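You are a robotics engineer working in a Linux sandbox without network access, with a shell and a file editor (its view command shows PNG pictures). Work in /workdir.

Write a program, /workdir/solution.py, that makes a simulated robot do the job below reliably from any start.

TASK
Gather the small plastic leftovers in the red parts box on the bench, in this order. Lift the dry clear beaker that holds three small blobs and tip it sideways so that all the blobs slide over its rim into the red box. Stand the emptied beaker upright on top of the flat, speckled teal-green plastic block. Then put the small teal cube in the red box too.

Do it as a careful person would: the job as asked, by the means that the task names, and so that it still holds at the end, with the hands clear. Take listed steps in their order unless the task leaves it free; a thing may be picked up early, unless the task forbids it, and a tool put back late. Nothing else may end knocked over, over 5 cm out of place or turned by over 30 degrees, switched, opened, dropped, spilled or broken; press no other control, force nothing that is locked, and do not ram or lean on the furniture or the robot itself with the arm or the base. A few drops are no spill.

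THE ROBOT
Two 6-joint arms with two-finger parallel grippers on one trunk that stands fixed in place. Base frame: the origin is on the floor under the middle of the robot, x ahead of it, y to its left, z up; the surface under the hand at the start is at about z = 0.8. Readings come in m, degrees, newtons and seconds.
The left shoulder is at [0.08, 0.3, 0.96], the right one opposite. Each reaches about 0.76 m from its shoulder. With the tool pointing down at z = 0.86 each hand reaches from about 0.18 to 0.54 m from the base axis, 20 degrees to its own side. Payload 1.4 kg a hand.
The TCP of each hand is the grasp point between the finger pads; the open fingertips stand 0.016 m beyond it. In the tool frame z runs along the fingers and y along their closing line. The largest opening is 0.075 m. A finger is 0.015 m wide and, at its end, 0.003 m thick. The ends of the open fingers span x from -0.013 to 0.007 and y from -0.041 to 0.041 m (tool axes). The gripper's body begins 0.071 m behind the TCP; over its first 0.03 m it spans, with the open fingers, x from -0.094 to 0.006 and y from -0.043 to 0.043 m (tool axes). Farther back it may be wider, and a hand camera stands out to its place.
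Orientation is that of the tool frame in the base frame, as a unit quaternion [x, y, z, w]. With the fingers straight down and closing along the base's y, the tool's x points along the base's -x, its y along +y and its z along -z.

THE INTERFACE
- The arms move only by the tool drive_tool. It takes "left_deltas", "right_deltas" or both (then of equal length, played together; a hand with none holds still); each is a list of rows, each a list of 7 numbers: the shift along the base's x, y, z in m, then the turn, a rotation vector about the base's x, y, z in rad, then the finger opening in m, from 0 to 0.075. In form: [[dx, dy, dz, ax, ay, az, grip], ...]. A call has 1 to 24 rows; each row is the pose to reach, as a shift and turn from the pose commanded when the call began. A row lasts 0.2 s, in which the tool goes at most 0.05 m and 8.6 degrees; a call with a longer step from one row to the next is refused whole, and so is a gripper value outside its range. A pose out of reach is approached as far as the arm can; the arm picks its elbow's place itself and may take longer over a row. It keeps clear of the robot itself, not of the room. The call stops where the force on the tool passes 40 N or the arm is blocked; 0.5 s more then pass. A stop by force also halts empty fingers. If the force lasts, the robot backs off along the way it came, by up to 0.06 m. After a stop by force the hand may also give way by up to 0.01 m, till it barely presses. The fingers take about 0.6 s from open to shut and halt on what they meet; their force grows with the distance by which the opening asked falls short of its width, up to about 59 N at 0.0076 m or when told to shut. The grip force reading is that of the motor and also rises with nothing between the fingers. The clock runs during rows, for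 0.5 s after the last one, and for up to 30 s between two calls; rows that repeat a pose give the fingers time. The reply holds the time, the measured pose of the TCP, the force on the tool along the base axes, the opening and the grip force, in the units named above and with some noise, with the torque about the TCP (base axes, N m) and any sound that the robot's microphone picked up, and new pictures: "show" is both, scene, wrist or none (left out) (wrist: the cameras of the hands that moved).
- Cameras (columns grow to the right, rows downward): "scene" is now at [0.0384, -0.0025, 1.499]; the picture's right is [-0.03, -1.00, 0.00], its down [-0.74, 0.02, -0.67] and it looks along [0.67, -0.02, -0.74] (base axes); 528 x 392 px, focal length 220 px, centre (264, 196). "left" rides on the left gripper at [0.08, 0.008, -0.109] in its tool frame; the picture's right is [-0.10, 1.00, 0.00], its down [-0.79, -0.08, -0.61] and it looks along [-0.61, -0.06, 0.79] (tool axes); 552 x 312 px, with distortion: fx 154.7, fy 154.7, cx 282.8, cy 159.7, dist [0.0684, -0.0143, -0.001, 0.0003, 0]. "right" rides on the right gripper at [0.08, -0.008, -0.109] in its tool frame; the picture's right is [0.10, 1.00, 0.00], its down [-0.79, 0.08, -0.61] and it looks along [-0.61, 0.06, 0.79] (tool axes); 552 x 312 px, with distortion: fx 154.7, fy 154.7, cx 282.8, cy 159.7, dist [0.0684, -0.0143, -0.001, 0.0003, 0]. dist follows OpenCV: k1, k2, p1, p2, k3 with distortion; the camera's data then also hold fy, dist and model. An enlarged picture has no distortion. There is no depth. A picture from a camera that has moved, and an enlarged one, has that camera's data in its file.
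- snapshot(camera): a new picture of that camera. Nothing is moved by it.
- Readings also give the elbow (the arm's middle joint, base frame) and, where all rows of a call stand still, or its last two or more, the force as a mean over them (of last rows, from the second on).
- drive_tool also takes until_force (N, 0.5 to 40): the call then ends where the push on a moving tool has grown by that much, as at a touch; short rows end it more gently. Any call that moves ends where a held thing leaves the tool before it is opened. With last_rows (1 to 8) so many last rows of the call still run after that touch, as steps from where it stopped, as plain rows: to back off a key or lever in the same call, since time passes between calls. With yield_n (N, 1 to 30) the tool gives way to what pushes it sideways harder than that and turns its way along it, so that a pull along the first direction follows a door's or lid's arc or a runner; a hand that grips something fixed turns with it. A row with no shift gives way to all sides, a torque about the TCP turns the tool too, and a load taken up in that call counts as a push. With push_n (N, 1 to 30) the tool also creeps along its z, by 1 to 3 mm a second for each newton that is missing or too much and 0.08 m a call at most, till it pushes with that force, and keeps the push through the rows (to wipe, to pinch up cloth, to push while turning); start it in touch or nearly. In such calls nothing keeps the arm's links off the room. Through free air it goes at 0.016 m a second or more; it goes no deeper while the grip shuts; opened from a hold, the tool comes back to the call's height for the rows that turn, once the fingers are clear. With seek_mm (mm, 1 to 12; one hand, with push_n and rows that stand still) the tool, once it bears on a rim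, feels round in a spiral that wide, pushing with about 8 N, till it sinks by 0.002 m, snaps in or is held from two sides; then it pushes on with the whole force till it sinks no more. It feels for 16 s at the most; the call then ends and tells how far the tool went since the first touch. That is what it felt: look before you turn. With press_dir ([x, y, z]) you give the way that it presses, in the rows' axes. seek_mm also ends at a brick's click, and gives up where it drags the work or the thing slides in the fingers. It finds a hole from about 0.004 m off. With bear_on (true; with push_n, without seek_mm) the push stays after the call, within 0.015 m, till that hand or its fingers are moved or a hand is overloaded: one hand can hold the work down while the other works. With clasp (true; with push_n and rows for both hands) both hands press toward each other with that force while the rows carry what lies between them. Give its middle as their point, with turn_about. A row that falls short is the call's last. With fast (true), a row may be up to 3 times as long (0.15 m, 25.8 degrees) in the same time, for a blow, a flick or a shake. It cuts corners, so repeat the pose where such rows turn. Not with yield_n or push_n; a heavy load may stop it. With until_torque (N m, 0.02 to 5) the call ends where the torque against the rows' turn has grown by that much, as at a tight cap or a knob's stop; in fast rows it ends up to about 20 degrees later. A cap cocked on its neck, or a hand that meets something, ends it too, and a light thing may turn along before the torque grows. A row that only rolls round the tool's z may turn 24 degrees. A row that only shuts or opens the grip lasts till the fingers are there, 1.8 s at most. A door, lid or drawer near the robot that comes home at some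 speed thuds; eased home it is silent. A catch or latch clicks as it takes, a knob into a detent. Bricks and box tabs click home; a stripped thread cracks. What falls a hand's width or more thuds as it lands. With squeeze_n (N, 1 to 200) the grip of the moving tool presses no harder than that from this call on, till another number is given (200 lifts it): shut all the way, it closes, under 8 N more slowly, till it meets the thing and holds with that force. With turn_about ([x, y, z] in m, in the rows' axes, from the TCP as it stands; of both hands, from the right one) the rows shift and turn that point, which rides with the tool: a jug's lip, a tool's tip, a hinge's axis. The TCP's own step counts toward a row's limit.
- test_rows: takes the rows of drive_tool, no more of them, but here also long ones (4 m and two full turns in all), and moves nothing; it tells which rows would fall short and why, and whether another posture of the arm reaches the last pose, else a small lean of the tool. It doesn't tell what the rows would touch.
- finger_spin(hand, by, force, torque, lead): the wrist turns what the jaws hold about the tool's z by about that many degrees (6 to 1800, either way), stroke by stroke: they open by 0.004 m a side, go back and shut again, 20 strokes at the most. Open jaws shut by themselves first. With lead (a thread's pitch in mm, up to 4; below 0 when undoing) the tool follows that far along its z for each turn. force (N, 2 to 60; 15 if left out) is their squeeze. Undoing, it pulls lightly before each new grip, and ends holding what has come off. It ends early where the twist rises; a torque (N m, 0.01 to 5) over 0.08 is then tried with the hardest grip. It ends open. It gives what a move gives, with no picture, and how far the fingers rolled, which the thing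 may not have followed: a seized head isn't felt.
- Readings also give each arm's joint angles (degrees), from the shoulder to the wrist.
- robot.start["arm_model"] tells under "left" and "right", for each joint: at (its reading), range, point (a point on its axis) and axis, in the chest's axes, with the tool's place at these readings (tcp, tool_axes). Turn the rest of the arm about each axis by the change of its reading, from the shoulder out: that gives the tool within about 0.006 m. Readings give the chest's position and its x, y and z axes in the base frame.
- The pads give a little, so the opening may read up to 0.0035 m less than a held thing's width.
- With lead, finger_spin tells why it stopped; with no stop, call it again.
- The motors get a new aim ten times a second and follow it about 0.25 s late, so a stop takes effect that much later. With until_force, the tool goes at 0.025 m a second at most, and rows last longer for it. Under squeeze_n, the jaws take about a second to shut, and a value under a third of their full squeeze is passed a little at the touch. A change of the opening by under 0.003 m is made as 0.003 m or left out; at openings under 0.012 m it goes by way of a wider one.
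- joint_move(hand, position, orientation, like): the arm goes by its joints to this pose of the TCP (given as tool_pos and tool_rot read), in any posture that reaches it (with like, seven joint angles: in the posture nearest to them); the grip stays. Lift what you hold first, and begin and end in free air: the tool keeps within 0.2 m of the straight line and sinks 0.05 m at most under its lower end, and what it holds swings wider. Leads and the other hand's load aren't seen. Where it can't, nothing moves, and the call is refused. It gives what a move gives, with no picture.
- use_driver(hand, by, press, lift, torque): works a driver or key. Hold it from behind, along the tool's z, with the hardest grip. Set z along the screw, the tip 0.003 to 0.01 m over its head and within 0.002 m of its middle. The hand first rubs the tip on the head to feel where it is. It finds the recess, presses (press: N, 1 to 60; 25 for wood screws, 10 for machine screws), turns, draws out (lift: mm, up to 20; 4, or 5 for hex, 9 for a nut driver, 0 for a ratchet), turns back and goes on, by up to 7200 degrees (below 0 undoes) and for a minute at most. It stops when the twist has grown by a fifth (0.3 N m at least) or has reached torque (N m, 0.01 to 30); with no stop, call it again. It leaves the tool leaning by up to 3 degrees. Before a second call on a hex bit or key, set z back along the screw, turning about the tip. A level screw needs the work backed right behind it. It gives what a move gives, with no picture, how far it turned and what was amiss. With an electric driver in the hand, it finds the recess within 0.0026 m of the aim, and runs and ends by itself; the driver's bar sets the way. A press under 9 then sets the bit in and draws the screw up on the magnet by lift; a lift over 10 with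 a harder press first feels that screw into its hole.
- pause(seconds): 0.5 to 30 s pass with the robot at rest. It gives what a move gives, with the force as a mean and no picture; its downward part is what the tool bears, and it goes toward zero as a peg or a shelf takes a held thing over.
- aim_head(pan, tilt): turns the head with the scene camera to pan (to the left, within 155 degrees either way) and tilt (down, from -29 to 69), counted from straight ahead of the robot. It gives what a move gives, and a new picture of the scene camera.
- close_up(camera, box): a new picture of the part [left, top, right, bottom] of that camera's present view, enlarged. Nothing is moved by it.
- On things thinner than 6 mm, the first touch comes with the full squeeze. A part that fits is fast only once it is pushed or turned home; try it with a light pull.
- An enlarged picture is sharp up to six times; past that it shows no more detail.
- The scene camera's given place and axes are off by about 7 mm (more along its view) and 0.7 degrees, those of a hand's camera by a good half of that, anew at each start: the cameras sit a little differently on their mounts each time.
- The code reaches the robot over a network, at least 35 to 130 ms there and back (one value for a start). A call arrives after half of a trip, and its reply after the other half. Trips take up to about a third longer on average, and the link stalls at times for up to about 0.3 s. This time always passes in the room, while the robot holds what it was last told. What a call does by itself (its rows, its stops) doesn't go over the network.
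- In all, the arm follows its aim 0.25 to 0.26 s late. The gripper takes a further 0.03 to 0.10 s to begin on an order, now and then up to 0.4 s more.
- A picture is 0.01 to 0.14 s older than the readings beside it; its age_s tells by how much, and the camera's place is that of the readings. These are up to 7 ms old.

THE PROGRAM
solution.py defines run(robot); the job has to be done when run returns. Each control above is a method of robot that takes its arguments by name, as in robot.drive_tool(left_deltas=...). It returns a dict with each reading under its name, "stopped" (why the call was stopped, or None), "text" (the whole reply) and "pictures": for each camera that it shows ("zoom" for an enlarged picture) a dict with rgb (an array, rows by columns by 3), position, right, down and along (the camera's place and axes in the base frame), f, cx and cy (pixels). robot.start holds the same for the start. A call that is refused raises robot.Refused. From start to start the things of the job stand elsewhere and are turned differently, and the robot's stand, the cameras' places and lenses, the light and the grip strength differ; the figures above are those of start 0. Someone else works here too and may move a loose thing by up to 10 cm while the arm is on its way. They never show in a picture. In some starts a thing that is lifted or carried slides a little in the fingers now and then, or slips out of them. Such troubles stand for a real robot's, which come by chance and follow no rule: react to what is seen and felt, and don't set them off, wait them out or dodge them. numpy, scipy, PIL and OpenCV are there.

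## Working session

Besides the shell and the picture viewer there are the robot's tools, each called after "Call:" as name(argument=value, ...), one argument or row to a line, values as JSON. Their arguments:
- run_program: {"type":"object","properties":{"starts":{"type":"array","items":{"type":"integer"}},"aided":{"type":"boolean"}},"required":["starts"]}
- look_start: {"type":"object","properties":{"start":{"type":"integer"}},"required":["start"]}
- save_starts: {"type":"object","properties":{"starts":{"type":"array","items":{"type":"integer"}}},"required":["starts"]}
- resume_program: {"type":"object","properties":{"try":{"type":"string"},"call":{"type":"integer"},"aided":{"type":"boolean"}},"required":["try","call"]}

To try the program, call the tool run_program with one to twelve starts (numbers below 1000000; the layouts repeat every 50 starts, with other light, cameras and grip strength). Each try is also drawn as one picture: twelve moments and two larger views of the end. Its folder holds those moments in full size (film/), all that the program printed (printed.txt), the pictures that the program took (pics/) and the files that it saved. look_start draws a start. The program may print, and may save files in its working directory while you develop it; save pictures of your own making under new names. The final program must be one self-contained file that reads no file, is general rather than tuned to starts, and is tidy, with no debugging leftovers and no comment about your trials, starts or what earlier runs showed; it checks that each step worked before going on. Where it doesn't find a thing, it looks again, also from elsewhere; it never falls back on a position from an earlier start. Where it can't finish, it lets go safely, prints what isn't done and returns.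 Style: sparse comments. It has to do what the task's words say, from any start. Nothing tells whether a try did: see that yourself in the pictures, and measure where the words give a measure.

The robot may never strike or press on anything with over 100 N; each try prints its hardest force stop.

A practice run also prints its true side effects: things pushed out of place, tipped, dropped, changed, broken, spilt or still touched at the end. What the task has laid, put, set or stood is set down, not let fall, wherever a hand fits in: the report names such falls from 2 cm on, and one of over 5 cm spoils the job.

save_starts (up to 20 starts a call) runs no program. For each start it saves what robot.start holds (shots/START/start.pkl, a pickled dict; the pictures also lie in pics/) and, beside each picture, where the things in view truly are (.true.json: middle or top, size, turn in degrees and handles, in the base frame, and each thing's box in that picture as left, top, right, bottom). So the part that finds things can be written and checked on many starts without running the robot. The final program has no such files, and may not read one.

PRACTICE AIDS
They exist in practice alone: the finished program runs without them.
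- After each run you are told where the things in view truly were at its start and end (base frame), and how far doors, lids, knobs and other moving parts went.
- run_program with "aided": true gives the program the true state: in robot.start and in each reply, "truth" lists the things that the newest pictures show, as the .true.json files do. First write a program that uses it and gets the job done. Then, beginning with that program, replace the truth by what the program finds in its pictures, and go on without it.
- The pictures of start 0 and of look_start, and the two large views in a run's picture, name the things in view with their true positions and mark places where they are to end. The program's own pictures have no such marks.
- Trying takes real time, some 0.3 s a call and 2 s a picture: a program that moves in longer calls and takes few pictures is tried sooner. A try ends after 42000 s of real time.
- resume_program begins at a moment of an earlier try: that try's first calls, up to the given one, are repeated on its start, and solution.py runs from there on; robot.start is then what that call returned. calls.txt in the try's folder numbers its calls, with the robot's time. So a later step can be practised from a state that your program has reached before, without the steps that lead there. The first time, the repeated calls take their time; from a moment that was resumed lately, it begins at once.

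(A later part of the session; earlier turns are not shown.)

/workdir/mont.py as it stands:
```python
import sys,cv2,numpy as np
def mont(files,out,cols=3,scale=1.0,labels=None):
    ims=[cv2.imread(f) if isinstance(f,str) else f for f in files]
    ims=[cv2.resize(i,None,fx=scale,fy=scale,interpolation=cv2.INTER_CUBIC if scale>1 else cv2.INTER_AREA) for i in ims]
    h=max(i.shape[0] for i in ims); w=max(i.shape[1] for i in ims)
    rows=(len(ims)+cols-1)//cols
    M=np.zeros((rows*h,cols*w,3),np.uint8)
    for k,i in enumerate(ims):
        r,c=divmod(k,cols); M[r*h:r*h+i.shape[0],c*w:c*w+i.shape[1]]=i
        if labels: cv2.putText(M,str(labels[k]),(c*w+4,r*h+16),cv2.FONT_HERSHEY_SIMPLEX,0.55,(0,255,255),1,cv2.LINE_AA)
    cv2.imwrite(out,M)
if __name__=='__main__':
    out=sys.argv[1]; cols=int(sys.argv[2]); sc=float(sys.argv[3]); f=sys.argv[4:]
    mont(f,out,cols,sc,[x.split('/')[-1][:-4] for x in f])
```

```bash
cd /workdir && cat src/f_job.py
```

```text
# ---------------------------------------------------------------- the job

BOX_MAP = grid(np.zeros(3), 0.1, CELL)
HELD_GAP = {"beaker": (0.06, 0.0735), "cube": (0.018, 0.037)}
STRETCH = 0.004  # how far the soft arm slides ahead as it presses down
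ROUNDS, POURS = 14, 3


class Job:
    def __init__(self, robot):
        self.robot, self.readings = robot, dict(robot.start)
        self.belief = Belief()
        self.arms = {hand: Arm(self, hand) for hand in SIDE}
        self.gains = {camera: white_balance(picture) for camera, picture in robot.start["pictures"].items()}
        self.wide = {camera: self.as_view(picture, camera) for camera, picture in robot.start["pictures"].items()}
        self.standing = []
        self.clutter = np.zeros(MAP.shape[:2])
        self.contents = np.full(BOX_MAP.shape[:2], 0.036)
        self.arm = self.held = self.taken_at = self.hold = self.first_hold = self.cube = None
        self.pours = 0
        self.poured = self.stood = self.stowed = False

    # Looking

    def as_view(self, picture, camera):
        return View(picture, camera, self.arms[camera].read_pose() if camera in SIDE else None, self.gains[camera])

    def snapshot(self, camera):
        view = self.wide[camera] = self.as_view(self.robot.snapshot(camera=camera)["pictures"][camera], camera)
        self.belief.aim(view)
        return view

    def close_up(self, camera, point, spread):
        """An enlarged view round the point; spread is the tangent of half its width."""
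        wide = self.wide[camera]
        if camera in SIDE:
            p, R = self.arms[camera].pose()
            p0, R0 = self.belief.aim(wide)
            point = p0 + R0 @ R.T @ (point - p)
        else:
            self.belief.aim(wide)
        rows, columns = wide.grey.shape
        half = np.clip(spread * wide.f, columns / 12, columns / 2) * np.array([1, rows / columns])
        uv = np.clip(wide.project(point), half, [columns, rows] - half)
        reply = self.robot.close_up(camera=camera, box=np.r_[uv - half, uv + half].tolist())
        view = self.as_view(reply["pictures"]["zoom"], camera)
        self.belief.aim(view)
        return view

    def overviews(self):
        """Views of the whole bench: the head as it stands, the head turned, and then each free hand."""
        middle = np.array([0.52, 0.0, BENCH + 0.03])
        yield self.close_up("scene", middle, 0.45)
        for pan, spread in ((20, 0.45), (-20, 0.45), (0, 0.6)):
            reply = self.robot.aim_head(pan=pan, tilt=55)
            self.wide["scene"] = self.as_view(reply["pictures"]["scene"], "scene")
            self.belief.fade("scene", 0.7)
            yield self.close_up("scene", middle + [0, pan / 150, 0], spread)
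        for hand, arm in self.arms.items():
            if self.held is None or arm is not self.arm:
                spheres = gripper_spheres(OPEN)
                pose = plan_look(self.belief, self.room(), hand, middle, -35 * SIDE[hand], 75, 0.4, spheres)
                arm.travel(*pose, self.room(), spheres, rest=4)
                view = self.snapshot(hand)
                self.belief.absorb(view, self.standing)
                arm.swing(PARKED, self.room(), spheres)
                yield view

    def find_beaker(self, view):
        """The beaker is known by its blobs, or once it has been tipped by where it left the hand."""
        rims, self.belief.beaker_base = [], 0.0
        if self.poured and "block" in self.standing:
            rims = [p for _, p in find_rims(view, self.belief["block"], 0.1, BENCH + BLOCK_TOP + RIM)
                    if over(p, "block", self.belief["block"])]
            self.belief.beaker_base = BLOCK_TOP if rims else 0.0
        if not self.poured:
            rims = [p for _, p in find_rims(view, [0.52, 0.0], 0.42, BENCH + RIM)
                    if within_reach(p) and blob_area(view, p - RIM * UP) > 15]
        if self.pours and not rims:
            rims = [p for strength, p in find_rims(view, self.belief["beaker"], 0.2, BENCH + RIM)
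                    if within_reach(p) and strength > 0.1]
        return [p * [1, 1, 0] for p in rims]

    def find(self, view, name):
        if name == "beaker":
            return self.find_beaker(view)
        poses = find_solids(view, name)
        if name == "cube":
            for other in ("box", "block"):
                poses = [p for p in poses if other in self.standing and not over(p, other, self.belief[other], 0.005)]
        return poses

    def survey(self):
        """Finds anew every thing that stands on the bench."""
        wanted = [name for name in THINGS if name != self.held and not (name == "cube" and self.stowed)]
        self.standing = []
        for view in self.overviews():
            for name in wanted:
                if name not in self.standing and (poses := self.find(view, name)):
                    self.belief.restart(name, poses[0])
                    self.standing.append(name)
            self.belief.absorb(view, self.standing)
            if view.camera == "scene":
                self.map_clutter(view)
            if len(self.standing) == len(wanted):
                break
        else:
            raise Setback("cannot find the " + " and the ".join(n for n in wanted if n not in self.standing))
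        self.contents[:] = 0.036
        view = self.close_up("scene", self.belief.foot("box") + 0.03 * UP, 0.2)
        self.belief.absorb(view, self.standing)
        self.map_contents(view)
        self.stood = False
        if "beaker" in wanted:
            view = self.close_up("scene", self.belief.foot("beaker") + 0.05 * UP, 0.0)
            self.belief.absorb(view, self.standing)
            foot = self.belief.foot("beaker")
            self.belief.x[self.belief.index["beaker"][2]] = find_spout(view, foot + RIM * UP)
            self.stood = self.belief.beaker_base > 0 and over(foot, "block", self.belief["block"], -0.018)

    def map_clutter(self, view):
        known = np.maximum(view.wood, np.maximum(view.score["box"], view.score["block"]))
        low, high = [view.at(known, MAP + z * UP) > 0.4 for z in (0.0, 0.025)]
        on_bench = np.maximum.accumulate(cv2.blur(low.astype(np.float32), (9, 9)) > 0.9, 0)
        other = cv2.morphologyEx((~low & ~high & on_bench).astype(np.uint8), cv2.MORPH_OPEN, np.ones((7, 7), np.uint8))
        back = max([self.belief[name][0] for name in self.standing], default=0.6) + 0.1
        self.clutter = cv2.dilate(other, np.ones((3, 3), np.uint8)) * np.where(MAP[..., 0] > back, 0.12, 0.036)

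    def map_contents(self, view):
        """Carves the space in the box down wherever the view shows red behind it."""
        r, g, b = cv2.split(view.chroma)
        red = ((r - g > 0.25) & (g - b < 0.075)).astype(np.float32)
        eye = unplaced(view.position, self.belief["box"])
        for z, height in ((0.03, 0.025), (0.018, 0.012), (0.008, 0.0)):
            points = BOX_MAP + z * UP
            at_lip = points + (eye - points) * (SIZE["box"][2] - z) / (eye[2] - z)
            free = np.all(np.abs(at_lip[..., :2]) < INNER + 0.006, -1)
            free &= view.at(red, placed(points, self.belief["box"])) > 0.5
            self.contents[free] = np.minimum(self.contents[free], height)

    def room(self, *without):
        heights = self.clutter.copy()
        for name in self.standing:
            if name in SIZE and name not in without:
                heights[footprint(self.belief[name], SIZE[name])] = SIZE[name][2]
        if "box" in self.standing:
            inside = footprint(self.belief["box"], 2 * INNER + 0.006)
            cell = np.rint((unplaced(MAP[inside], self.belief["box"]) - BOX_MAP[0, 0]) / CELL).astype(int)
            heights[inside] = cv2.medianBlur(self.contents.astype(np.float32), 3)[cell[:, 0], cell[:, 1]]
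        if "beaker" in self.standing and "beaker" not in without:
            heights[length((MAP - self.belief.foot("beaker"))[..., :2]) < 0.039] = self.belief.beaker_base + RIM
        return Room(heights)

    def held_beaker(self):
        """Foot and axes of the beaker in the hand."""
        p, R = self.arm.pose()
        axes = R @ tool_frame(0.0, self.hold.pitch).T
        return p - axes @ self.hold.at, axes

    def measure_hold(self, view):
        """Follows the beaker's slides in the fingers."""
        foot, axes, clarity = fit_glass(view, *self.held_beaker(), (0.005, 0.001, 0.007), (0.7, 7))
        p, R = self.arm.pose()
        if clarity > 0.3:
            self.hold = Hold((p - foot) @ axes * [1, 0, 1], -np.degrees(np.arcsin(R[:, 2] @ axes[:, 2])))

    def examine(self, view):
        foot, axes = self.held_beaker() if self.held == "beaker" else (self.belief.foot("beaker"), np.eye(3))
        view.veil(view.dark_parts() | view.cover(foot + cylinder(0.04, (-0.003, 0.1)) @ axes.T))
        self.belief.absorb(view, self.standing + ["fingers"] * (self.arm.grip == OPEN))
        return self.belief.agreement(view, self.standing)

    def look(self, target, must_show=True):
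        """Refines the estimate with the working hand's camera and makes sure that nothing has been moved."""
        self.check_hold()
        for name in self.standing:
            self.belief.loosen(name, 0.001 if name == target else 0.0003)
        view = self.snapshot(self.arm.hand)
        if self.held == "beaker":
            self.measure_hold(view)
        shares = self.examine(view)
        if target in shares and shares[target].confirmed < 0.6:
            shares.update(self.examine(self.close_up(self.arm.hand, self.belief.foot(target) + 0.04 * UP, 0.8)))
        for name, (confirmed, bare, count) in shares.items():
            if bare > confirmed / 2 and bare * count > 5 or name == target and count > 12 and confirmed < 0.3:
                raise Setback(f"the {name} is not where it was")
        if must_show and target not in shares:
            raise Setback(f"the {target} does not show")
        return view

    def look_at(self, target, point, yaw, pitch, distance):
        room = self.room()
        pose = plan_look(self.belief, room, self.arm.hand, point, yaw, pitch, distance, self.load(),
                         aside=38 * (self.held == "beaker"))
        self.arm.travel(*pose, room, self.load(), rest=4)
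        return self.look(target)

    def take_bearings(self):
        """A first look from high up, which tells how far this hand is from its readings."""
        point = self.belief.foot("box") + 0.03 * UP
        point[:2] = (point[:2] + np.mean([self.belief[name][:2] for name in self.standing], 0)) / 2
        return self.look_at("box", point, azimuth(point - shoulder(self.arm.hand)), 72, 0.34)

    # Handling

    def load(self):
        """Spheres round the working hand and what it holds."""
        if self.held == "beaker":
            return np.r_[gripper_spheres(OPEN), beaker_spheres(self.hold)]
        if self.held == "cube":
            return np.r_[gripper_spheres(SIZE["cube"][0]), [[0, 0, CUBE_AT, 0.018]]]
        return gripper_spheres(self.arm.grip)

    def holds(self, name):
        return HELD_GAP[name][0] < self.arm.reading("finger_gap") < HELD_GAP[name][1]

    def check_hold(self):
        if self.held and not self.holds(self.held):
            raise Setback(f"the {self.held} has slipped out")

    def grasp(self, name, force):
        opening = self.arm.grip
        self.arm.set_grip(0.0, squeeze_n=force)
        if not self.holds(name):
            self.arm.set_grip(opening)
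            return False
        self.held, self.taken_at = name, self.arm.pose()
        self.standing.remove(name)
        return True

    def set_down(self, p, R):
        """From close above, stands what is held where the hand's pose is about p, lets go and draws away."""
        arm, name = self.arm, self.held
        arm.line(p + 0.016 * UP, R, pace=0.2, rest=2)
        arm.settle(p + 0.016 * UP, R, (0.003, 0.003, 0.006))
        meant = self.held_beaker()[0] if name == "beaker" else None
        arm.lower(0.06)
        self.check_hold()
        if name == "beaker":
            self.measure_hold(self.snapshot(arm.hand))
            foot, axes = self.held_beaker()
            if length((foot - meant)[:2]) > 0.012 or axes[2, 2] < np.cos(np.radians(15)):
                raise Setback("the beaker has slid on the way down")
            self.belief.restart(name, foot * [1, 1, 0])
        self.held = None
        arm.set_grip(OPEN if name == "beaker" else RELEASE_OPENING)
        if name == "beaker":
            self.back_off(arm.pose()[0], azimuth(R[:, 2]))
        else:
            arm.line(arm.pose()[0] + 0.08 * UP, R, pace=0.3)

    def back_off(self, p, yaw):
        self.arm.line(p - 0.03 * heading(yaw) + 0.006 * UP, pace=0.2)
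        self.arm.line(stand_off(p, yaw) - 0.012 * heading(yaw), pace=0.4)

    def stand_aside(self):
        for arm in self.arms.values():
            goal = PARKED.copy()
            if arm is self.arm and self.held == "beaker":
                goal[1:4] = [-20, 115, self.hold.pitch - 5]
            if np.abs(arm.posture() - goal).max() > 8:
                arm.rise(BENCH + 0.18)
                arm.swing(goal, self.room(), self.load() if arm is self.arm else gripper_spheres(OPEN))
            if arm.grip != OPEN and not (arm is self.arm and self.held):
                arm.set_grip(OPEN)

    # The beaker

    def plan_beaker(self, hands):
        """The best hand, hold and yaw for the grasp, with the pour and the way to the block in mind."""
        room, top = self.room("beaker"), self.belief.foot("block") + BLOCK_TOP * UP
        foot, spout = self.belief.foot("beaker"), self.belief["beaker"][2]
        least, best = UNFIT, None
        for hand in hands:
            for hold in HOLDS:
                cost, yaw, _ = plan_grasp(self.belief, room, hand, hold, foot, spout)
                cost = 2 * cost + plan_grasp(self.belief, room, hand, hold, top)[0] + 300 * hold.at[2]
                if cost < least and not self.poured:
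                    cost += plan_pour(self.belief, room, hand, hold)[0]
                if cost < least:
                    least, best = cost, (hand, hold, yaw)
        if best is None:
            raise Setback("there is no safe way to handle the beaker")
        return best

    def line_up(self, yaw):
        """Makes sure that the beaker stands just ahead of the open fingers, and refines its place."""
        foot, axes = self.belief.foot("beaker"), turn(yaw * UP)
        self.look("beaker", must_show=False)
        view = self.close_up(self.arm.hand, foot + 0.045 * UP, 0.85)
        foot = self.belief.foot("beaker")
        seen, frame, clarity = fit_glass(view, foot, axes, (0.004, 0.003, 0.003), (1, 1.5))
        shift = seen - foot + 0.06 * (frame[:, 2] - UP)
        if clarity < 0.3 or np.any(np.abs(shift @ axes) > (0.012, 0.008, 0.012)):
            raise Setback("the beaker is not where it was")
        self.belief.x[self.belief.index["beaker"][:2]] += 0.6 * shift[:2]

    def take_beaker(self):
        self.arm = arm = self.arms[self.plan_beaker(SIDE)[0]]
        self.take_bearings()
        _, self.hold, yaw = self.plan_beaker([arm.hand])
        R = tool_frame(yaw, self.hold.pitch)

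        def goal(short=0.0):
            p = upright(self.belief.foot("beaker"), yaw, self.hold)[0]
            return p + short * (stand_off(p, yaw) - p)

        self.look_at("beaker", self.belief.foot("beaker") + RIM * UP, yaw, 58, 0.17)
        arm.travel(goal(1) + 0.04 * UP, R, self.room(), self.load())
        for short, pace, sideways in ((1, 0.4, 0.002), (0.57, 0.25, 0.0015)):
            arm.line(goal(short), R, pace=pace, rest=3)
            arm.settle(goal(short), R, (0.004, sideways, 0.004))
            self.line_up(yaw)
        arm.settle(goal(0.57), R, (0.005, 0.0008, 0.004))
        arm.line(goal(), R, pace=0.2, rest=2)
        arm.settle(goal(), R, (0.002, 0.001, 0.003))
        self.first_hold = self.hold
        if not self.grasp("beaker", 30):
            self.back_off(goal(), yaw)
            raise Setback("the fingers missed the beaker")
        arm.rise(goal()[2] + 0.09)
        self.check_hold()
        self.measure_hold(self.snapshot(arm.hand))

    def tip(self, pour, first, last, **options):
        self.arm.follow(*tipped(pour, self.hold, np.linspace(first, last, 40)[1:]), **options)

    def reach_box(self):
        """Brings the beaker half tipped over the box; plans anew if it has slid by then."""
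        for _ in range(3):
            hold, room = self.hold, self.room()
            cost, pour = plan_pour(self.belief, room, self.arm.hand, hold)
            if cost > AWKWARD and has_slid(self.first_hold, hold):
                self.put_back()
                raise Setback("the beaker has to be taken anew")
            if cost >= UNFIT:
                raise Setback("there is no safe way to pour")
            self.arm.travel(*tipped(pour, hold, 35), room, self.load())
            self.tip(pour, 35, 58, pace=0.6, rest=3)
            lip = unplaced(pour.lip, self.belief["box"])
            self.look("box", must_show=False)
            if not has_slid(hold, self.hold):
                return pour._replace(lip=placed(lip, self.belief["box"]))
        raise Setback("the beaker keeps sliding")

    def pour(self):
        pour = self.reach_box()
        self.tip(pour, 58, 92, pace=0.5)
        self.arm.settle(*tipped(pour, self.hold, 92), (0.005, 0.005, 0.005))
        self.pours += 1
        self.tip(pour, 92, pour.angle, pace=0.25, rest=6)
        views = []
        for first, last in ((pour.angle, 55), (55, 35)):
            self.tip(pour, first, last, pace=0.7, rest=2)
            foot, axes = self.held_beaker()
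            views.append(self.close_up(self.arm.hand, foot + 0.01 * axes[:, 2], 0.65))
        self.check_hold()
        self.measure_hold(self.snapshot(self.arm.hand))
        foot, axes = self.held_beaker()
        arc = heading(pour.way + np.arange(-50, 51, 10))
        corner = np.concatenate([r * arc + z * UP for r in (0.012, 0.029) for z in (0.004, 0.011)])
        if lasting_spot(*views, foot + corner @ axes.T) > 0.5:
            if self.pours < POURS:
                raise Setback("a blob is still in the beaker")
            print("Not sure that the beaker is empty")
        self.poured = True

    def plan_stand(self, foot):
        cost, yaw, lean = plan_grasp(self.belief, self.room(), self.arm.hand, self.hold, foot, leans=range(-10, 11, 5))
        if cost >= UNFIT:
            raise Setback("there is no safe way to stand the beaker")
        return yaw, lean

    def stand_on(self, place, name):
        """Stands the beaker at place(), as a last look at the named thing tells it."""
        for _ in range(3):
            hold = self.hold
            yaw, lean = self.plan_stand(place())
            p, R = upright(place(), yaw, hold, lean)
            self.arm.travel(self.arm.above(p, R, 0.07), R, self.room(), self.load())
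            self.arm.line(self.arm.above(p, R, 0.04), R, pace=0.3, rest=3)
            self.look(name, must_show=False)
            if not has_slid(hold, self.hold):
                return self.set_down(*upright(place() - STRETCH * heading(yaw), yaw, self.hold, lean))
        raise Setback("the beaker keeps sliding")

    def stand_beaker(self):
        def top():
            return self.belief.foot("block") + BLOCK_TOP * UP

        self.look_at("block", top(), self.plan_stand(top())[0], max(50, self.hold.pitch + 10), 0.22)
        self.stand_on(top, "block")

    # The cube

    def plan_cube(self):
        cost, p, R, self.arm.grip = plan_pick(self.belief, self.room("cube"), self.arm.hand)
        if cost >= UNFIT:
            raise Setback("there is no safe way to the cube")
        return p - self.belief.foot("cube"), R

    def take_cube(self):
        room = self.room("cube")
        upright = SHAPE["cube"] + (CUBE_AT - 0.0125) * UP
        costs = {hand: plan_pick(self.belief, room, hand)[0] + plan_stow(self.belief, room, hand, upright)[0]
                 for hand in SIDE}
        self.arm = arm = self.arms[min(costs, key=costs.get)]
        self.map_contents(self.take_bearings())
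        offset, R = self.plan_cube()
        self.look_at("cube", self.belief.foot("cube") + offset, azimuth(np.cross(R[:, 1], UP)), 75, 0.22)
        offset, R = self.plan_cube()
        arm.travel(self.belief.foot("cube") + offset + 0.075 * UP, R, self.room(), self.load())
        arm.line(self.belief.foot("cube") + offset + 0.035 * UP, R, pace=0.3, rest=3)
        self.look("cube")
        p = self.belief.foot("cube") + offset
        arm.settle(p + 0.03 * UP, R, (0.003, 0.003, 0.01))
        arm.line(p + 0.001 * UP, R, pace=0.2, rest=2)
        arm.settle(p, R, (0.003, 0.004, 0.0025))
        p, R = arm.pose()
        corners = (placed(SHAPE["cube"], self.belief["cube"]) - p) @ R
        self.cube = corners - [0, corners[:, 1].mean(), 0]
        if not self.grasp("cube", 25):
            raise Setback("the fingers missed the cube")
        arm.rise(BENCH + 0.12)
        self.check_hold()

    def look_into_box(self, point):
        return self.look_at("box", point, azimuth(point - shoulder(self.arm.hand)), 84, 0.24)

    def stow_cube(self):
        arm = self.arm
        self.map_contents(self.look_into_box(self.belief.foot("box") + 0.01 * UP))
        cost, p, R = plan_stow(self.belief, self.room(), arm.hand, self.cube)
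        if cost >= UNFIT:
            raise Setback("there is no safe way into the box")
        arm.travel(p + 0.085 * UP, R, self.room(), self.load(), rest=3)
        p = unplaced(p, self.belief["box"])
        self.look("box")
        p = placed(p, self.belief["box"])
        arm.line(p + 0.05 * UP, R, pace=0.3, rest=2)
        arm.settle(p + 0.05 * UP, R, (0.002, 0.002, 0.01))
        self.set_down(p, R)
        self.confirm_cube(p + R @ self.cube.mean(0), 0.016)

    def confirm_cube(self, point, half):
        point = np.append(point[:2], BENCH + 0.022)
        for look in (lambda: self.snapshot(self.arm.hand), lambda: self.look_into_box(point)):
            view = look()
            if np.sum(view.at(view.score["cube"], grid(point, half, 0.001)) > 0.5) > 200:
                self.stowed = True
                return
        raise Setback("the cube does not show in the box")

    # The whole

    def notice_loss(self):
        self.readings.update(self.robot.pause(seconds=1.0))
        if not self.holds(self.held):
            name, self.held = self.held, None
            p = self.arm.pose()[0]
            self.belief.restart(name, p * [1, 1, 0])
            if name == "cube" and over(p, "box", self.belief["box"], -0.01):
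                self.arm.rise(BENCH + 0.13)
                self.confirm_cube(p, 0.04)

    def advance(self):
        """Does the next open step; tells whether the job was found complete."""
        if self.held:
            self.notice_loss()
        self.stand_aside()
        self.survey()
        if self.held == "cube" or self.stood and not self.stowed:
            if not self.held:
                self.take_cube()
            self.stow_cube()
        elif not self.stood:
            if not self.held:
                self.take_beaker()
            if not self.poured:
                self.pour()
            self.stand_beaker()
        else:
            return True
        return False

    def put_back(self):
        if self.held and self.holds(self.held):
            self.arm.rise(BENCH + 0.18)
            if self.held == "beaker":
                self.stand_on(lambda: self.belief.foot("beaker"), None)
            else:
                p, R = self.taken_at
                self.arm.travel(p + 0.08 * UP, R, self.room(), self.load())
                self.set_down(p, R)

    def attempt(self, step):
        try:
            return step()
        except (Setback, self.robot.Refused) as trouble:
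            print(f"Setback: {trouble}")
            self.belief.doubt_hands()
            return False

    def work(self):
        if any(self.attempt(self.advance) for _ in range(ROUNDS)):
            return
        self.attempt(self.put_back)
        self.attempt(self.stand_aside)
        steps = {"pouring the blobs into the box": self.poured, "standing the beaker on the block": self.stood,
                 "putting the cube in the box": self.stowed}
        print("Not done:", ", ".join(step for step, done in steps.items() if not done) or "the last check")


def run(robot):
    Job(robot).work()
```

```bash
cd /workdir && cat src/d_plan.py; cat src/a_kin.py
```

```text
# ---------------------------------------------------------------- planning

CELL = 0.0025
MAP = grid([0.5, 0.0, BENCH], 0.6, CELL)
LEVELS = (0.012, 0.025, 0.038, 0.06, 0.095, 0.12)
INNER = np.array([0.064, 0.089])
AWKWARD, UNFIT = 60, 1000
CAMERA_AT, CAMERA_TILT = np.array([0.08, 0.0, -0.109]), 37.6
CUBE_AT, RELEASE_OPENING = 0.006, 0.04

# The TCP's place and the fingers' downward slope in the beaker's frame, whose x is where the fingers point.
Hold = namedtuple("Hold", "at pitch")
HOLDS = [Hold(np.array([-0.002, 0.0, height]), pitch)
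         for pitch, height in ((20, 0.076), (23, 0.071), (26, 0.066), (32, 0.062), (38, 0.062), (46, 0.062))]
# The beaker's lip stays at a point while it tips by angle toward way, which is counted from the fingers' yaw.
Pour = namedtuple("Pour", "lip yaw way angle")


def gripper_spheres(opening):
    """Rows of x, y, z and radius in the tool frame that cover the fingers, the body and the camera."""
    spheres = [[0.088, 0, -0.118, 0.02], [0.055, 0, -0.138, 0.018], [0.02, 0, -0.148, 0.018],
               [-0.044, 0, -0.125, 0.038], [-0.044, 0, -0.166, 0.038]]
    for s in (-1, 1):
        spheres += [[x, s * 0.022, -0.088, 0.024] for x in (-0.016, -0.072)]
        for z, flare, count in ((0.013, 0.001, 2), (0.0, 0.003, 2), (-0.015, 0.006, 3), (-0.032, 0.013, 3),
                                (-0.05, 0.021, 4), (-0.068, 0.034, 4)):
            spheres += [[x, s * (opening / 2 + flare), z, 0.003] for x in np.linspace(0.004, 0.95 * z - 0.024, count)]
    return np.array(spheres)


def beaker_spheres(hold):
    points = (cylinder(RADIUS - 0.002, (0.003, 0.048, 0.092)) - hold.at) @ tool_frame(0.0, hold.pitch)
    return np.c_[points, np.full(len(points), 0.003)]


def has_slid(before, after):
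    return length(after.at - before.at) > 0.006 or abs(after.pitch - before.pitch) > 5


def footprint(pose, size, margin=0.0):
    return np.all(np.abs(unplaced(MAP, pose)[..., :2]) < np.asarray(size[:2]) / 2 + margin, -1)


class Room:
    """Distances to the bench and to a map of the heights that stand on it."""

    def __init__(self, heights):
        self.fields = [(top, CELL * cv2.distanceTransform((heights <= low + 1e-6).astype(np.uint8), cv2.DIST_L2, 5))
                       for low, top in zip((0.004,) + LEVELS, LEVELS) if heights.max() > low + 1e-6]

    def distance(self, points, bench=True):
        cell = np.clip(np.rint((points[..., :2] - MAP[0, 0, :2]) / CELL).astype(int), 0, len(MAP) - 1)
        height = points[..., 2] - BENCH
        nearest = np.where(bench, height, 1.0)
        for top, field in self.fields:
            nearest = np.minimum(nearest, np.hypot(field[cell[..., 0], cell[..., 1]], np.maximum(height - top, 0)))
        return nearest

    def clearance(self, hand, p, R, spheres, bench=True):
        points = p[..., None, :] + spheres[:, :3] @ np.swapaxes(R, -1, -2)
        arm = np.array([[0, 1, 0], [0, 0.5, 0.5], [0.25, 0.75, 0], [0.5, 0.5, 0]]) @ links(hand, joints(hand, p, R))
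        gaps = self.distance(points, bench | (spheres[:, 3] > 0.01)) - spheres[:, 3]
        return np.minimum(gaps.min(-1), self.distance(arm).min(-1) - 0.045)


def shortfall(value, least, good):
    """Cost of a margin: nothing above good, 4 at least, and prohibitive below it."""
    return 4 * (np.maximum(good - value, 0) / (good - least)) ** 2 + UNFIT * (value < least)


def strain(belief, hand, p, R):
    q = belief.read_joints(hand, p, R)
    room = np.minimum(q - JOINT_LO, JOINT_HI - q)
    return (shortfall(room[..., :5].min(-1), 3, 12) + shortfall(room[..., 5], 1.5, 3)
            + shortfall(np.minimum(q[..., 2], joints(hand, p, R)[..., 2]), 27, 60))


def cheapest(cost, extra, count=400):
    """Index and cost of the best candidate; extra prices only the most promising ones."""
    order = np.argsort(cost)[:count]
    total = cost[order] + extra(order)
    return order[total.argmin()], total.min()


def stand_off(p, yaw):
    return p - 0.062 * heading(yaw) + 0.028 * UP


def upright(foot, yaw, hold, lean=0.0):
    """Tool pose that holds the beaker standing at foot, or leaning ahead on the edge of its bottom."""
    lift = np.multiply.outer(RADIUS * np.abs(np.sin(np.radians(lean))), UP)
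    return foot + lift + apply(tool_frame(yaw, lean - 90), hold.at), tool_frame(yaw, hold.pitch + lean)


def plan_grasp(belief, room, hand, hold, foot, spout=None, leans=(0,)):
    """Cost, yaw and lean of the hand that closes round a beaker at foot, or sets it down there."""
    dyaw, lean = combinations(np.arange(-80, 81, 4), leans)
    yaw = azimuth(foot - shoulder(hand)) + dyaw
    p, R = upright(foot, yaw, hold, lean)
    path = np.stack([p, (p + stand_off(p, yaw)) / 2, stand_off(p, yaw), stand_off(p, yaw) + 0.06 * UP])
    R = np.broadcast_to(R, path.shape + (3,))
    cost = strain(belief, hand, path, R).max(0) + (dyaw / 40) ** 2 + (lean / 2.5) ** 2
    cost += shortfall(room.clearance(hand, path, R, gripper_spheres(OPEN)).min(0), 0.007, 0.025)
    if spout is not None:
        cost += shortfall(np.abs((spout - yaw) % 180 - 90), 22, 38)
    return cost.min(), yaw[cost.argmin()], lean[cost.argmin()]


def tipped(pour, hold, angle):
    """Tool pose at this stage of the pour; while the beaker is nearer upright, it is higher and farther back."""
    angle = np.asarray(angle, float)[..., None]
    beaker = turn(np.multiply.outer(pour.yaw, UP)) @ turn(angle * heading(pour.way + 90))
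    lip = pour.lip + np.maximum(88 - angle, 0) / 33 * (0.045 * UP - 0.02 * heading(pour.yaw))
    return lip + apply(beaker, hold.at - RADIUS * heading(pour.way) - RIM * UP), beaker @ tool_frame(0.0, hold.pitch)


def passage(hold, way):
    """How far the gripper keeps from the line along which the blobs leave the rim and fall."""
    spheres = gripper_spheres(2 * RADIUS)
    points = hold.at + spheres[:, :3] @ tool_frame(0.0, hold.pitch).T
    beyond = points[:, 2] - RIM
    inward = 0.028 + 10 * np.maximum(beyond, 0) ** 2 - heading(way) @ points.T
    gaps = np.sqrt((heading(way + 90) @ points.T) ** 2 + np.maximum(inward, 0) ** 2 + np.minimum(beyond, 0) ** 2)
    return (gaps - spheres[:, 3]).min(-1)


def plan_pour(belief, room, hand, hold):
    """Cost and course of a pour that lands well inside the box and passes clear of the lower finger."""
    box, ways = belief["box"], np.arange(-100.0, 101.0, 10.0)
    x, y, yaw, way, z, angle = combinations(
        np.linspace(-0.048, 0.048, 7), np.linspace(-0.072, 0.072, 9),
        azimuth(np.append(box[:2], 0) - shoulder(hand)) + np.arange(-100, 101, 10), ways,
        np.arange(0.09, 0.16, 0.016), (120, 130))
    flight = 0.055 * heading(yaw + way - box[2])[:, :2]
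    margin = (INNER - np.maximum(np.abs(np.c_[x, y]), np.abs(np.c_[x, y] + flight))).min(1)
    cost = shortfall(margin, 0.012, 0.045) + ((z - 0.085) / 0.04) ** 2 + (130 - angle) / 4
    cost += np.interp(way, ways, np.minimum(shortfall(passage(hold, ways), 0.008, 0.02), AWKWARD))
    pour = Pour(placed(np.c_[x, y, z], box), yaw, way, angle)
    spheres = np.r_[gripper_spheres(OPEN), beaker_spheres(hold)]

    def crowding(p, R):
        return shortfall(room.clearance(hand, p, R, spheres), 0.012, 0.028)

    def effort(p, R):
        return strain(belief, hand, p, R)

    for price, stages, count in ((effort, [130], len(cost)), (effort, [35, 62, 88], 20000), (crowding, [130], 6000),
                                 (crowding, [35, 62, 88], 1500)):
        keep = np.argsort(cost)[:min(count, max(1, np.sum(cost < UNFIT)))]
        pour = Pour(*[part[keep] for part in pour])
        cost = cost[keep] + np.max([price(*tipped(pour, hold, np.minimum(a, pour.angle))) for a in stages], 0)
    return cost.min(), Pour(*[part[cost.argmin()] for part in pour])


def plan_look(belief, room, hand, target, yaw, pitch, distance, spheres, aside=0):
    """A pose near this yaw and pitch whose camera sees the target from about that far, past the fingers."""
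    dyaw, dpitch, far, below, aside = combinations(np.arange(-60, 61, 15), np.arange(-24, 25, 8),
                                                   distance * np.array([1.0, 1.15, 1.3, 1.5, 1.8]),
                                                   [14, 22, 29, 35], np.unique([-aside, aside]))
    R = tool_frame(yaw + dyaw, pitch + dpitch)
    slope = pitch + dpitch - CAMERA_TILT + below
    sight = tool_frame(yaw + dyaw + aside, slope)[..., 2]
    p = target - far[:, None] * sight - R @ CAMERA_AT
    cost = (dyaw / 25) ** 2 + (dpitch / 12) ** 2 + 8 * (far / distance - 1) ** 2 + ((below - 24) / 10) ** 2
    lowest = (p[:, None] + spheres[:, :3] @ np.swapaxes(R, 1, 2))[..., 2].min(1) - BENCH
    cost += strain(belief, hand, p, R) + shortfall(lowest, 0.075, 0.125) + (np.maximum(38 - slope, 0) / 4) ** 2
    i = np.argmin(cost + shortfall(room.clearance(hand, p, R, spheres), 0.025, 0.045))
    return p[i], R[i]


def plan_pick(belief, room, hand):
    """Cost, pose and opening of the hand that closes on two faces of the cube."""
    cube, plans = belief["cube"], []
    face, skew, pitch, back, height = combinations(cube[2] + np.arange(0, 360, 90), np.arange(-24, 25, 12),
                                                   np.arange(40, 111, 7), (-0.004, 0.002, 0.007, 0.012), (0.021, 0.028))
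    R = tool_frame(face + skew, pitch)
    p = placed(np.outer(height, UP), cube) - (back + CUBE_AT * np.cos(np.radians(pitch)))[:, None] * heading(face + skew)
    path, R = np.stack([p, p + 0.03 * UP, p + 0.07 * UP]), np.stack([R] * 3)
    cost = strain(belief, hand, path, R).max(0) + (belief.read_joints(hand, p, R[0])[:, 5] / 90) ** 2
    cost += ((pitch - 75) / 25) ** 2 + (skew / 8) ** 2 + ((back - 0.002) / 0.005) ** 2 + 600 * (height - 0.021)
    width = SIZE["cube"][0] * np.sqrt(2) * np.sin(np.radians(45 + np.abs(skew)))
    for opening in (0.055, 0.046, 0.04, 0.034):
        i, total = cheapest(cost + shortfall((opening - width) / 2, 0.004, 0.014), lambda i: shortfall(
            room.clearance(hand, path[:, i], R[:, i], gripper_spheres(opening), bench=False).min(0), 0.002, 0.018), 2000)
        plans.append((total, p[i], R[0, i], opening))
    return min(plans, key=lambda plan: plan[0])


def plan_stow(belief, room, hand, cube):
    """Cost and pose of the hand that sets the cube (its corners in the tool frame) on a free part of the floor."""
    box = belief["box"]
    radial = azimuth(np.append(box[:2], 0) - shoulder(hand))
    x, y, lift, yaw, pitch = combinations(np.linspace(-0.045, 0.045, 10), np.linspace(-0.07, 0.07, 15),
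                                          (0, 0.007, 0.014, 0.024), radial + np.arange(-75, 76, 15),
                                          np.arange(35, 91, 7))
    R = tool_frame(yaw, pitch)
    corners = cube @ np.swapaxes(R, 1, 2)
    p = placed(np.c_[x, y, BOX_FLOOR + lift - corners[..., 2].min(1)], box) - corners.mean(1) * [1, 1, 0]
    beside = room.distance(placed(np.c_[x, y, BOX_FLOOR + lift + 0.008], box), bench=False) - 0.016
    cost = shortfall(beside, 0.002, 0.014) + 600 * lift + ((pitch - 75) / 40) ** 2
    path, R = np.stack([p, p + 0.035 * UP, p + 0.085 * UP]), np.stack([R] * 3)
    cost += strain(belief, hand, path, R).max(0)
    spheres = gripper_spheres(RELEASE_OPENING)
    i, cost = cheapest(cost, lambda i: shortfall(room.clearance(hand, path[:, i], R[:, i], spheres, bench=False).min(0),
                                                 0.003, 0.016), 3000)
    return cost, p[i], R[0, i]
"""Pours the blobs from the beaker into the red box, stands the beaker on the block and puts the cube in the box."""
from collections import namedtuple

import cv2
import numpy as np
from scipy.spatial.transform import Rotation

UP = np.array([0.0, 0.0, 1.0])
BENCH = 0.8
SIDE = {"left": 1.0, "right": -1.0}
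UPPER, FORE, FORE_BEND, WRIST = 0.264, 0.2522, np.radians(13.76), 0.074
WRIST_TO_TCP = np.array([0.0441, 0.0, 0.1664])
JOINT_LO = np.array([-148.0, -88.0, 13.76, -88.0, 2.0, -118.0])
JOINT_HI = np.array([173.0, 118.0, 175.0, 88.0, 178.0, 118.0])
OPEN = 0.075


# ---------------------------------------------------------------- geometry

def turn(vector):
    """Rotation matrices of rotation vectors in degrees."""
    v = np.radians(np.asarray(vector, float))
    return Rotation.from_rotvec(v.reshape(-1, 3)).as_matrix().reshape(v.shape[:-1] + (3, 3))


def turn_between(first, second):
    """Rotation vectors in degrees that take the first frames to the second."""
    R = second @ np.swapaxes(first, -1, -2)
    return np.degrees(Rotation.from_matrix(R.reshape(-1, 3, 3)).as_rotvec()).reshape(R.shape[:-1])


def heading(deg):
    a = np.radians(deg)
    return np.stack([np.cos(a), np.sin(a), 0 * a], -1)


def azimuth(v):
    return np.degrees(np.arctan2(v[..., 1], v[..., 0]))


def length(v):
    return np.linalg.norm(v, axis=-1)


def apply(R, v):
    return (R @ np.asarray(v)[..., None])[..., 0]


def combinations(*axes):
    return [g.ravel() for g in np.meshgrid(*[np.asarray(a, float) for a in axes], indexing="ij")]


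def tool_frame(yaw, pitch):
    """The fingers point toward yaw, pitch degrees under the horizon, and close along a level line."""
    return turn(np.multiply.outer(yaw, UP)) @ turn(np.multiply.outer(90.0 + np.asarray(pitch), [0, 1, 0]))


def shoulder(hand):
    return np.array([0.06, 0.3 * SIDE[hand], 0.96])


def joints(hand, p, R):
    s = SIDE[hand]
    w = p - R @ WRIST_TO_TCP - shoulder(hand)
    out = heading(azimuth(w))
    z = R[..., 2]
    pitch = (np.arctan2((z * out).sum(-1), z[..., 2]) + 0.5) % (2 * np.pi) - 0.5
    yaw = np.arcsin(np.clip((z * np.cross(UP, out)).sum(-1), -1, 1))
    x0 = out * np.cos(pitch)[..., None] - UP * np.sin(pitch)[..., None]
    roll = np.arctan2(-(R[..., 1] * x0).sum(-1), (R[..., 0] * x0).sum(-1))
    r = length(w[..., :2]) - 0.02 - WRIST * np.sin(pitch)
    h = w[..., 2] - WRIST * np.cos(pitch)
    bend = np.arccos(np.clip((r * r + h * h - UPPER ** 2 - FORE ** 2) / (2 * UPPER * FORE), -1, 1))
    lift = np.arctan2(r, h) - np.arctan2(FORE * np.sin(bend), UPPER + FORE * np.cos(bend))
    elbow = bend + FORE_BEND
    swing = -s * np.radians(azimuth(w))
    return np.degrees(np.stack([swing, lift, elbow, pitch - lift - elbow, np.pi / 2 + s * yaw, -s * roll], -1))


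def links(hand, q):
    """Places of the elbow and of the two wrist joints."""
    out = heading(-SIDE[hand] * q[..., 0])
    slopes = np.radians(np.cumsum(q[..., 1:4], -1)) - [0, FORE_BEND, 0]
    steps = out[..., None, :] * np.sin(slopes)[..., None] + UP * np.cos(slopes)[..., None]
    return (shoulder(hand) + 0.02 * out)[..., None, :] + np.cumsum(steps * [[UPPER], [FORE], [WRIST]], -2)


def forward(hand, q):
    s = SIDE[hand]
    R = (tool_frame(-s * q[..., 0], q[..., 1:4].sum(-1) - 90)
         @ turn(np.multiply.outer(s * (90 - q[..., 4]), [1, 0, 0])) @ turn(np.multiply.outer(-s * q[..., 5], UP)))
    return links(hand, q)[..., 2, :] + R @ WRIST_TO_TCP, R


def rounded(sx, sy, r, z):
    corner = r * heading(np.arange(0, 91, 22.5)) + [sx / 2 - r, sy / 2 - r, z]
    half = np.concatenate([corner, corner[::-1] * [-1, 1, 1]])
    return np.concatenate([half, half * [-1, -1, 1]])


def cuboid(sx, sy, h):
    return np.array([[x * sx / 2, y * sy / 2, z] for z in (0, h) for x in (-1, 1) for y in (-1, 1)])


def cylinder(radius, heights):
    return np.concatenate([radius * heading(np.arange(0, 360, 30)) + z * UP for z in heights])


def placed(points, pose):
    return points @ turn(pose[2] * UP).T + [pose[0], pose[1], BENCH]


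def unplaced(points, pose):
    return (points - [pose[0], pose[1], BENCH]) @ turn(pose[2] * UP)


SIZE = {"box": (0.156, 0.206, 0.06), "block": (0.1, 0.07, 0.022), "cube": (0.025, 0.025, 0.025)}
SHAPE = {
    "box": np.concatenate([rounded(0.156, 0.206, 0.015, 0.06), rounded(0.156, 0.206, 0.015, 0.056),
                           cuboid(0.129, 0.179, 0)[:4]]),
    "block": cuboid(*SIZE["block"]),
    "cube": cuboid(*SIZE["cube"]),
}
BOX_FLOOR, BLOCK_TOP = 0.003, SIZE["block"][2]
RADIUS, RIM_RADIUS, RIM = 0.035, 0.0347, 0.094
THINGS = ("box", "block", "cube", "beaker")
FINGER_EDGES = np.array([
    [[-0.047, 0.0395, -0.030], [-0.012, 0.0386, 0.016]],
    [[0.005, 0.0401, 0.016], [0.005, 0.045, -0.0114]],
    [[0.005, 0.045, -0.0114], [0.005, 0.0636, -0.056]],
])
```

```bash
cd /workdir && cat lg.sh t26.py; ./lg.sh 022_start27 | sed -n 45,66p | cut -c1-260; ls runs/022_start27
```

```text
#!/bin/bash
# lg.sh RUN : condensed log with call numbers
awk '/^#/{split($1,a,"#"); n=a[2]; if ($0 ~ /stopped/) print; next} {print n, $0}' runs/$1/log.txt | grep -v "settled" | sed 's/np.float64//g; s/ J \[.*//; s/array//; s/, /,/g' | tr -d "'" | cut -c1-${2:-150}
import rep,sys,numpy as np
np.set_printoptions(precision=1,suppress=True,linewidth=200)
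ns,rb=rep.load(sys.argv[1]); a,b=map(int,sys.argv[2].split('-'))
A=ns['Arm']; f=A.send; cum={}
def send(s,rows,goal,**k):
    c0=s.command.copy(); np.set_printoptions(precision=1)
    try: f(s,rows,goal,**k)
    finally:
        r=rb.log[rb.i][2]
        cum.setdefault(s.hand,np.array(rb.start[s.hand+'_tool_pos'])); cum[s.hand]=cum[s.hand]+rows[-1][:3]
        if a<=rb.i<=b: print(rb.i,'goal',goal,'post',s.posture(),'read',np.delete(r[s.hand+'_joint angles'],2)[1:4],'cmd-read',(ns['forward'](s.hand,goal)[0]-s.read_pose()[0])*1e3,'cum-read',(cum[s.hand]-s.read_pose()[0])*1e3, r['text'][:0])
        if rb.i>b: raise KeyboardInterrupt
A.send=send
try: ns['Job'](rb).work()
except KeyboardInterrupt: pass
61 Setback: the left arm did not finish its move (it fell short)
62 Setback: the left arm did not finish its move (it fell short)
63 Setback: the left arm did not finish its move (it fell short)
64 Setback: the left arm did not finish its move (it fell short)
65 Setback: the left arm did not finish its move (it fell short)
66 Setback: the left arm did not finish its move (it fell short)
67 Setback: the left arm did not finish its move (it fell short)
67 Not done: standing the beaker on the block,putting the cube in the box
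calls.txt
film
film.png
log.pkl
log.txt
pics
printed.txt
solution.py
```

```bash
cd /workdir && cat dbg.py build.sh lib.py rep.py
```

```text
import pickle as _pickle, functools as _ft, traceback as _tb
_real_print = print
_logf = open("log.txt", "w", buffering=1)
print = _ft.partial(print, file=_logf)
np.set_printoptions(precision=4, suppress=True, linewidth=200)


class _Proxy:
    def __init__(s, robot):
        s._r = robot; s.start = robot.start; s.Refused = robot.Refused; s.log = [("start", {}, robot.start)]
    def __getattr__(s, name):
        def call(**kw):
            try:
                r = getattr(s._r, name)(**kw)
            except s._r.Refused as e:
                print("REFUSED", name, e); s.log.append((name, kw, str(e))); raise
            s.log.append((name, kw, r))
            if name == "drive_tool":
                h = "left" if "left_deltas" in kw else "right"; rows = kw[h + "_deltas"]
                print(f"#{len(s.log)-1} t{r['time_s']} {h[0]} n{len(rows)} d{np.round(np.array(rows[-1][:3])*1000,1)} p{r[h+'_tool_pos']} q{np.round(np.delete(r[h+'_joint angles'],2)).astype(int)} F{r[h+'_wrist_force']} gap {r[h+'_finger_gap']} {r[h+'_grasp_force']}", r["stopped"] or "")
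            else:
                print(f"#{len(s.log)-1} {name}")
            return r
        return call


def _wrap(cls, name, after):
    f = getattr(cls, name) if cls else globals()[name]
    def g(*a, **k):
        r = f(*a, **k); after(r, *a, **k); return r
    setattr(cls, name, g) if cls else globals().__setitem__(name, g)


_wrap(Belief, "agreement", lambda r, b, v, n: print("  agree", {k: np.round(x, 2).tolist() for k, x in r.items()}, "J", np.round(b[v.camera + " joints"], 1) if v.camera in SIDE else "", "L", np.round(b[v.camera + " local"] * [1, 1, 1, 1e3, 1e3, 1e3], 1) if v.camera in SIDE else ""))
_wrap(Job, "survey", lambda r, j: print("  survey", {n: np.round(j.belief[n], 3).tolist() for n in j.standing}, j.belief.beaker_base, j.stood))
_wrap(Job, "plan_beaker", lambda r, j, h: print("  plan_beaker", r))
_wrap(Arm, "settle", lambda r, a, p, R, *x, **k: print("  settled", np.round((a.pose()[0] - p) * 1000, 1), "side", round((a.pose()[0] - p) @ R[:, 1] * 1000, 1), np.round(turn_between(R, a.pose()[1]), 1)))
_wrap(None, "plan_stow", lambda r, b, *a: print("  stow", round(r[0], 1), np.round(unplaced(r[1], b["box"]), 3), np.round(r[2][:, 2], 2)))
_pp = plan_pour
def plan_pour(b, *a):
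    r = _pp(b, *a)
    if _tb.extract_stack()[-2].name != "plan_beaker": print("  pour", round(r[0], 1), np.round(unplaced(r[1].lip, b["box"]), 3), np.round(r[1][1:]))
    return r
_wrap(None, "fit_glass", lambda r, v, foot, axes, *a: print("  glass", np.round((r[0] + .066 * r[1][:, 2] - foot - .066 * axes[:, 2]) @ axes * 1000, 1), "tilt", round(np.degrees(np.arccos(r[1][2, 2])), 1), "clarity", round(r[2], 2)))
_wrap(Job, "measure_hold", lambda r, j, v: print("  hold", np.round(j.hold.at * 1000, 1), round(j.hold.pitch, 1)))
_wrap(None, "lasting_spot", lambda r, *a: print("  spot", round(r, 2)))
for _n in ("take_beaker", "pour", "stand_beaker", "take_cube", "stow_cube"):
    def _mk(n):
        f = getattr(Job, n)
        def g(*a, **k):
            print("==", n); return f(*a, **k)
        setattr(Job, n, g)
    _mk(_n)
_run = run


def run(robot):
    p = _Proxy(robot)
    try:
        _run(p)
        _real_print(" | ".join(l.strip() for l in open("log.txt") if l.startswith(("Setback", "Not done")))[:400])
    except Exception:
        _tb.print_exc(file=_logf); _real_print(_tb.format_exc()[-600:])
    finally:
        if type(robot).__name__ != "Replay":
            _pickle.dump(p.log, open("log.pkl", "wb"))
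#!/bin/bash
# build.sh final | dbg | <experiment file>
cd /workdir
case "$1" in
 final) cat src/[a-y]_*.py > solution.py;;
 dbg) cat src/[a-y]_*.py dbg.py > solution.py;;
 *) cat src/[a-y]_*.py "$1" dbg.py > solution.py;;
esac
python -m py_compile solution.py && wc -l solution.py
import glob,pickle,json,sys,os,time
for f in sorted(glob.glob('/workdir/src/[a-y]_*.py')): exec(compile(open(f).read(),f,'exec'))
from mont import mont
np.set_printoptions(precision=4,suppress=True,linewidth=200)
TN={'box':'red parts box','block':'printed block','cube':'test cube','beaker':'lab beaker'}
def truth(T):
    D={t['name']:t for t in T}
    return {k:np.array([*D[v]['centre'][:2],D[v]['yaw']+(180 if k=='beaker' else 0)]) for k,v in TN.items() if v in D}
def shot_truth(s): return truth(json.load(open(f'/workdir/shots/{s%50}/pics/000_scene.true.json'))['things'])
def bgr(v,S=1): return cv2.resize(np.nan_to_num(v.rgb[:,:,::-1]).astype(np.uint8),None,fx=S,fy=S,interpolation=cv2.INTER_CUBIC)
def dots(im,uv,S,col=(0,255,0),r=1):
    for u in uv*S:
        if np.isfinite(u).all() and np.abs(u).max()<5000: cv2.circle(im,(int(u[0]),int(u[1])),r,col,-1)
def show(b,v,names,S=1):
    im=bgr(v,S)
    for m in b.marks(v,names):
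        uv=b.pixels(v,[m]); o=b.offsets(v,m,3); ok=np.abs(o)<1+0.0008*m[3]
        dots(im,uv[ok],S); dots(im,uv[~ok],S,(255,0,255))
    return im
def tool(r,h): return np.array(r[h+'_tool_pos']),Rotation.from_quat(r[h+'_tool_rot']).as_matrix()
def perr(e,t,n):
    m={'box':180,'block':180,'cube':90,'beaker':360}[n]
    return np.round([*((e[:2]-t[:2])*1000),(e[2]-t[2]+m/2)%m-m/2],1)
def views(run,want=lambda r:True):
    import rep
    log=pickle.load(open(f'/workdir/runs/{run}/log.pkl','rb'))
    for r in rep.records(run):
        if want(r):
            reply=log[r['i']][2]; v=View(list(reply['pictures'].values())[0],r['cam'],None,r['gains']); v.position,v.axes=r['position'],r['axes']
            yield r,v,{t['name']:t for t in reply.get('truth') or []}
# replay a run with its own solution.py; returns records of each picture with corrected camera
import pickle,os,sys,numpy as np
class Refused(Exception): pass
class Replay:
    Refused=Refused
    def __init__(s,log): s.log=log; s.start=log[0][2]; s.i=0
    def __getattr__(s,name):
        def call(**kw):
            s.i+=1
            if s.i>=len(s.log): raise KeyboardInterrupt
            n,k,r=s.log[s.i]; assert n==name,(s.i,n,name)
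            if isinstance(r,str): raise Refused(r)
            return r
        return call
def load(run):
    ns={}; cwd=os.getcwd(); src=open(f'/workdir/runs/{run}/solution.py').read()
    os.makedirs('/tmp/rep',exist_ok=True); os.chdir('/tmp/rep'); exec(compile(src,'sol','exec'),ns); os.chdir(cwd)
    return ns,Replay(pickle.load(open(f'/workdir/runs/{run}/log.pkl','rb')))
def records(run):
    f=f'/workdir/runs/{run}/rec.pkl'
    if os.path.exists(f): return pickle.load(open(f,'rb'))
    ns,rb=load(run); J=ns['Job']; recs=[]; views=[]
    def wrap(name):
        g=getattr(J,name)
        def w(job,*a,**k):
            v=g(job,*a,**k); cam=v.camera
            rec=dict(i=rb.i,kind=name,cam=cam,position=v.position,axes=v.axes,held=job.held,pitch=getattr(job,'pitch',None),hold=getattr(job,'hold',None) and tuple(job.hold),gains=job.gains[cam],
                tool=job.arms[cam].pose() if cam!='scene' else None,things={n:job.belief[n].copy() for n in job.standing},base=job.belief.beaker_base)
            if name=='look': recs[:]=[r for r in recs if r['i']!=rb.i]
            recs.append(rec); return v
        setattr(J,name,w)
    for n in ('snapshot','close_up','look'): wrap(n)
    try: J(rb).work()
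    except KeyboardInterrupt: pass
    pickle.dump(recs,open(f,'wb')); return recs
```

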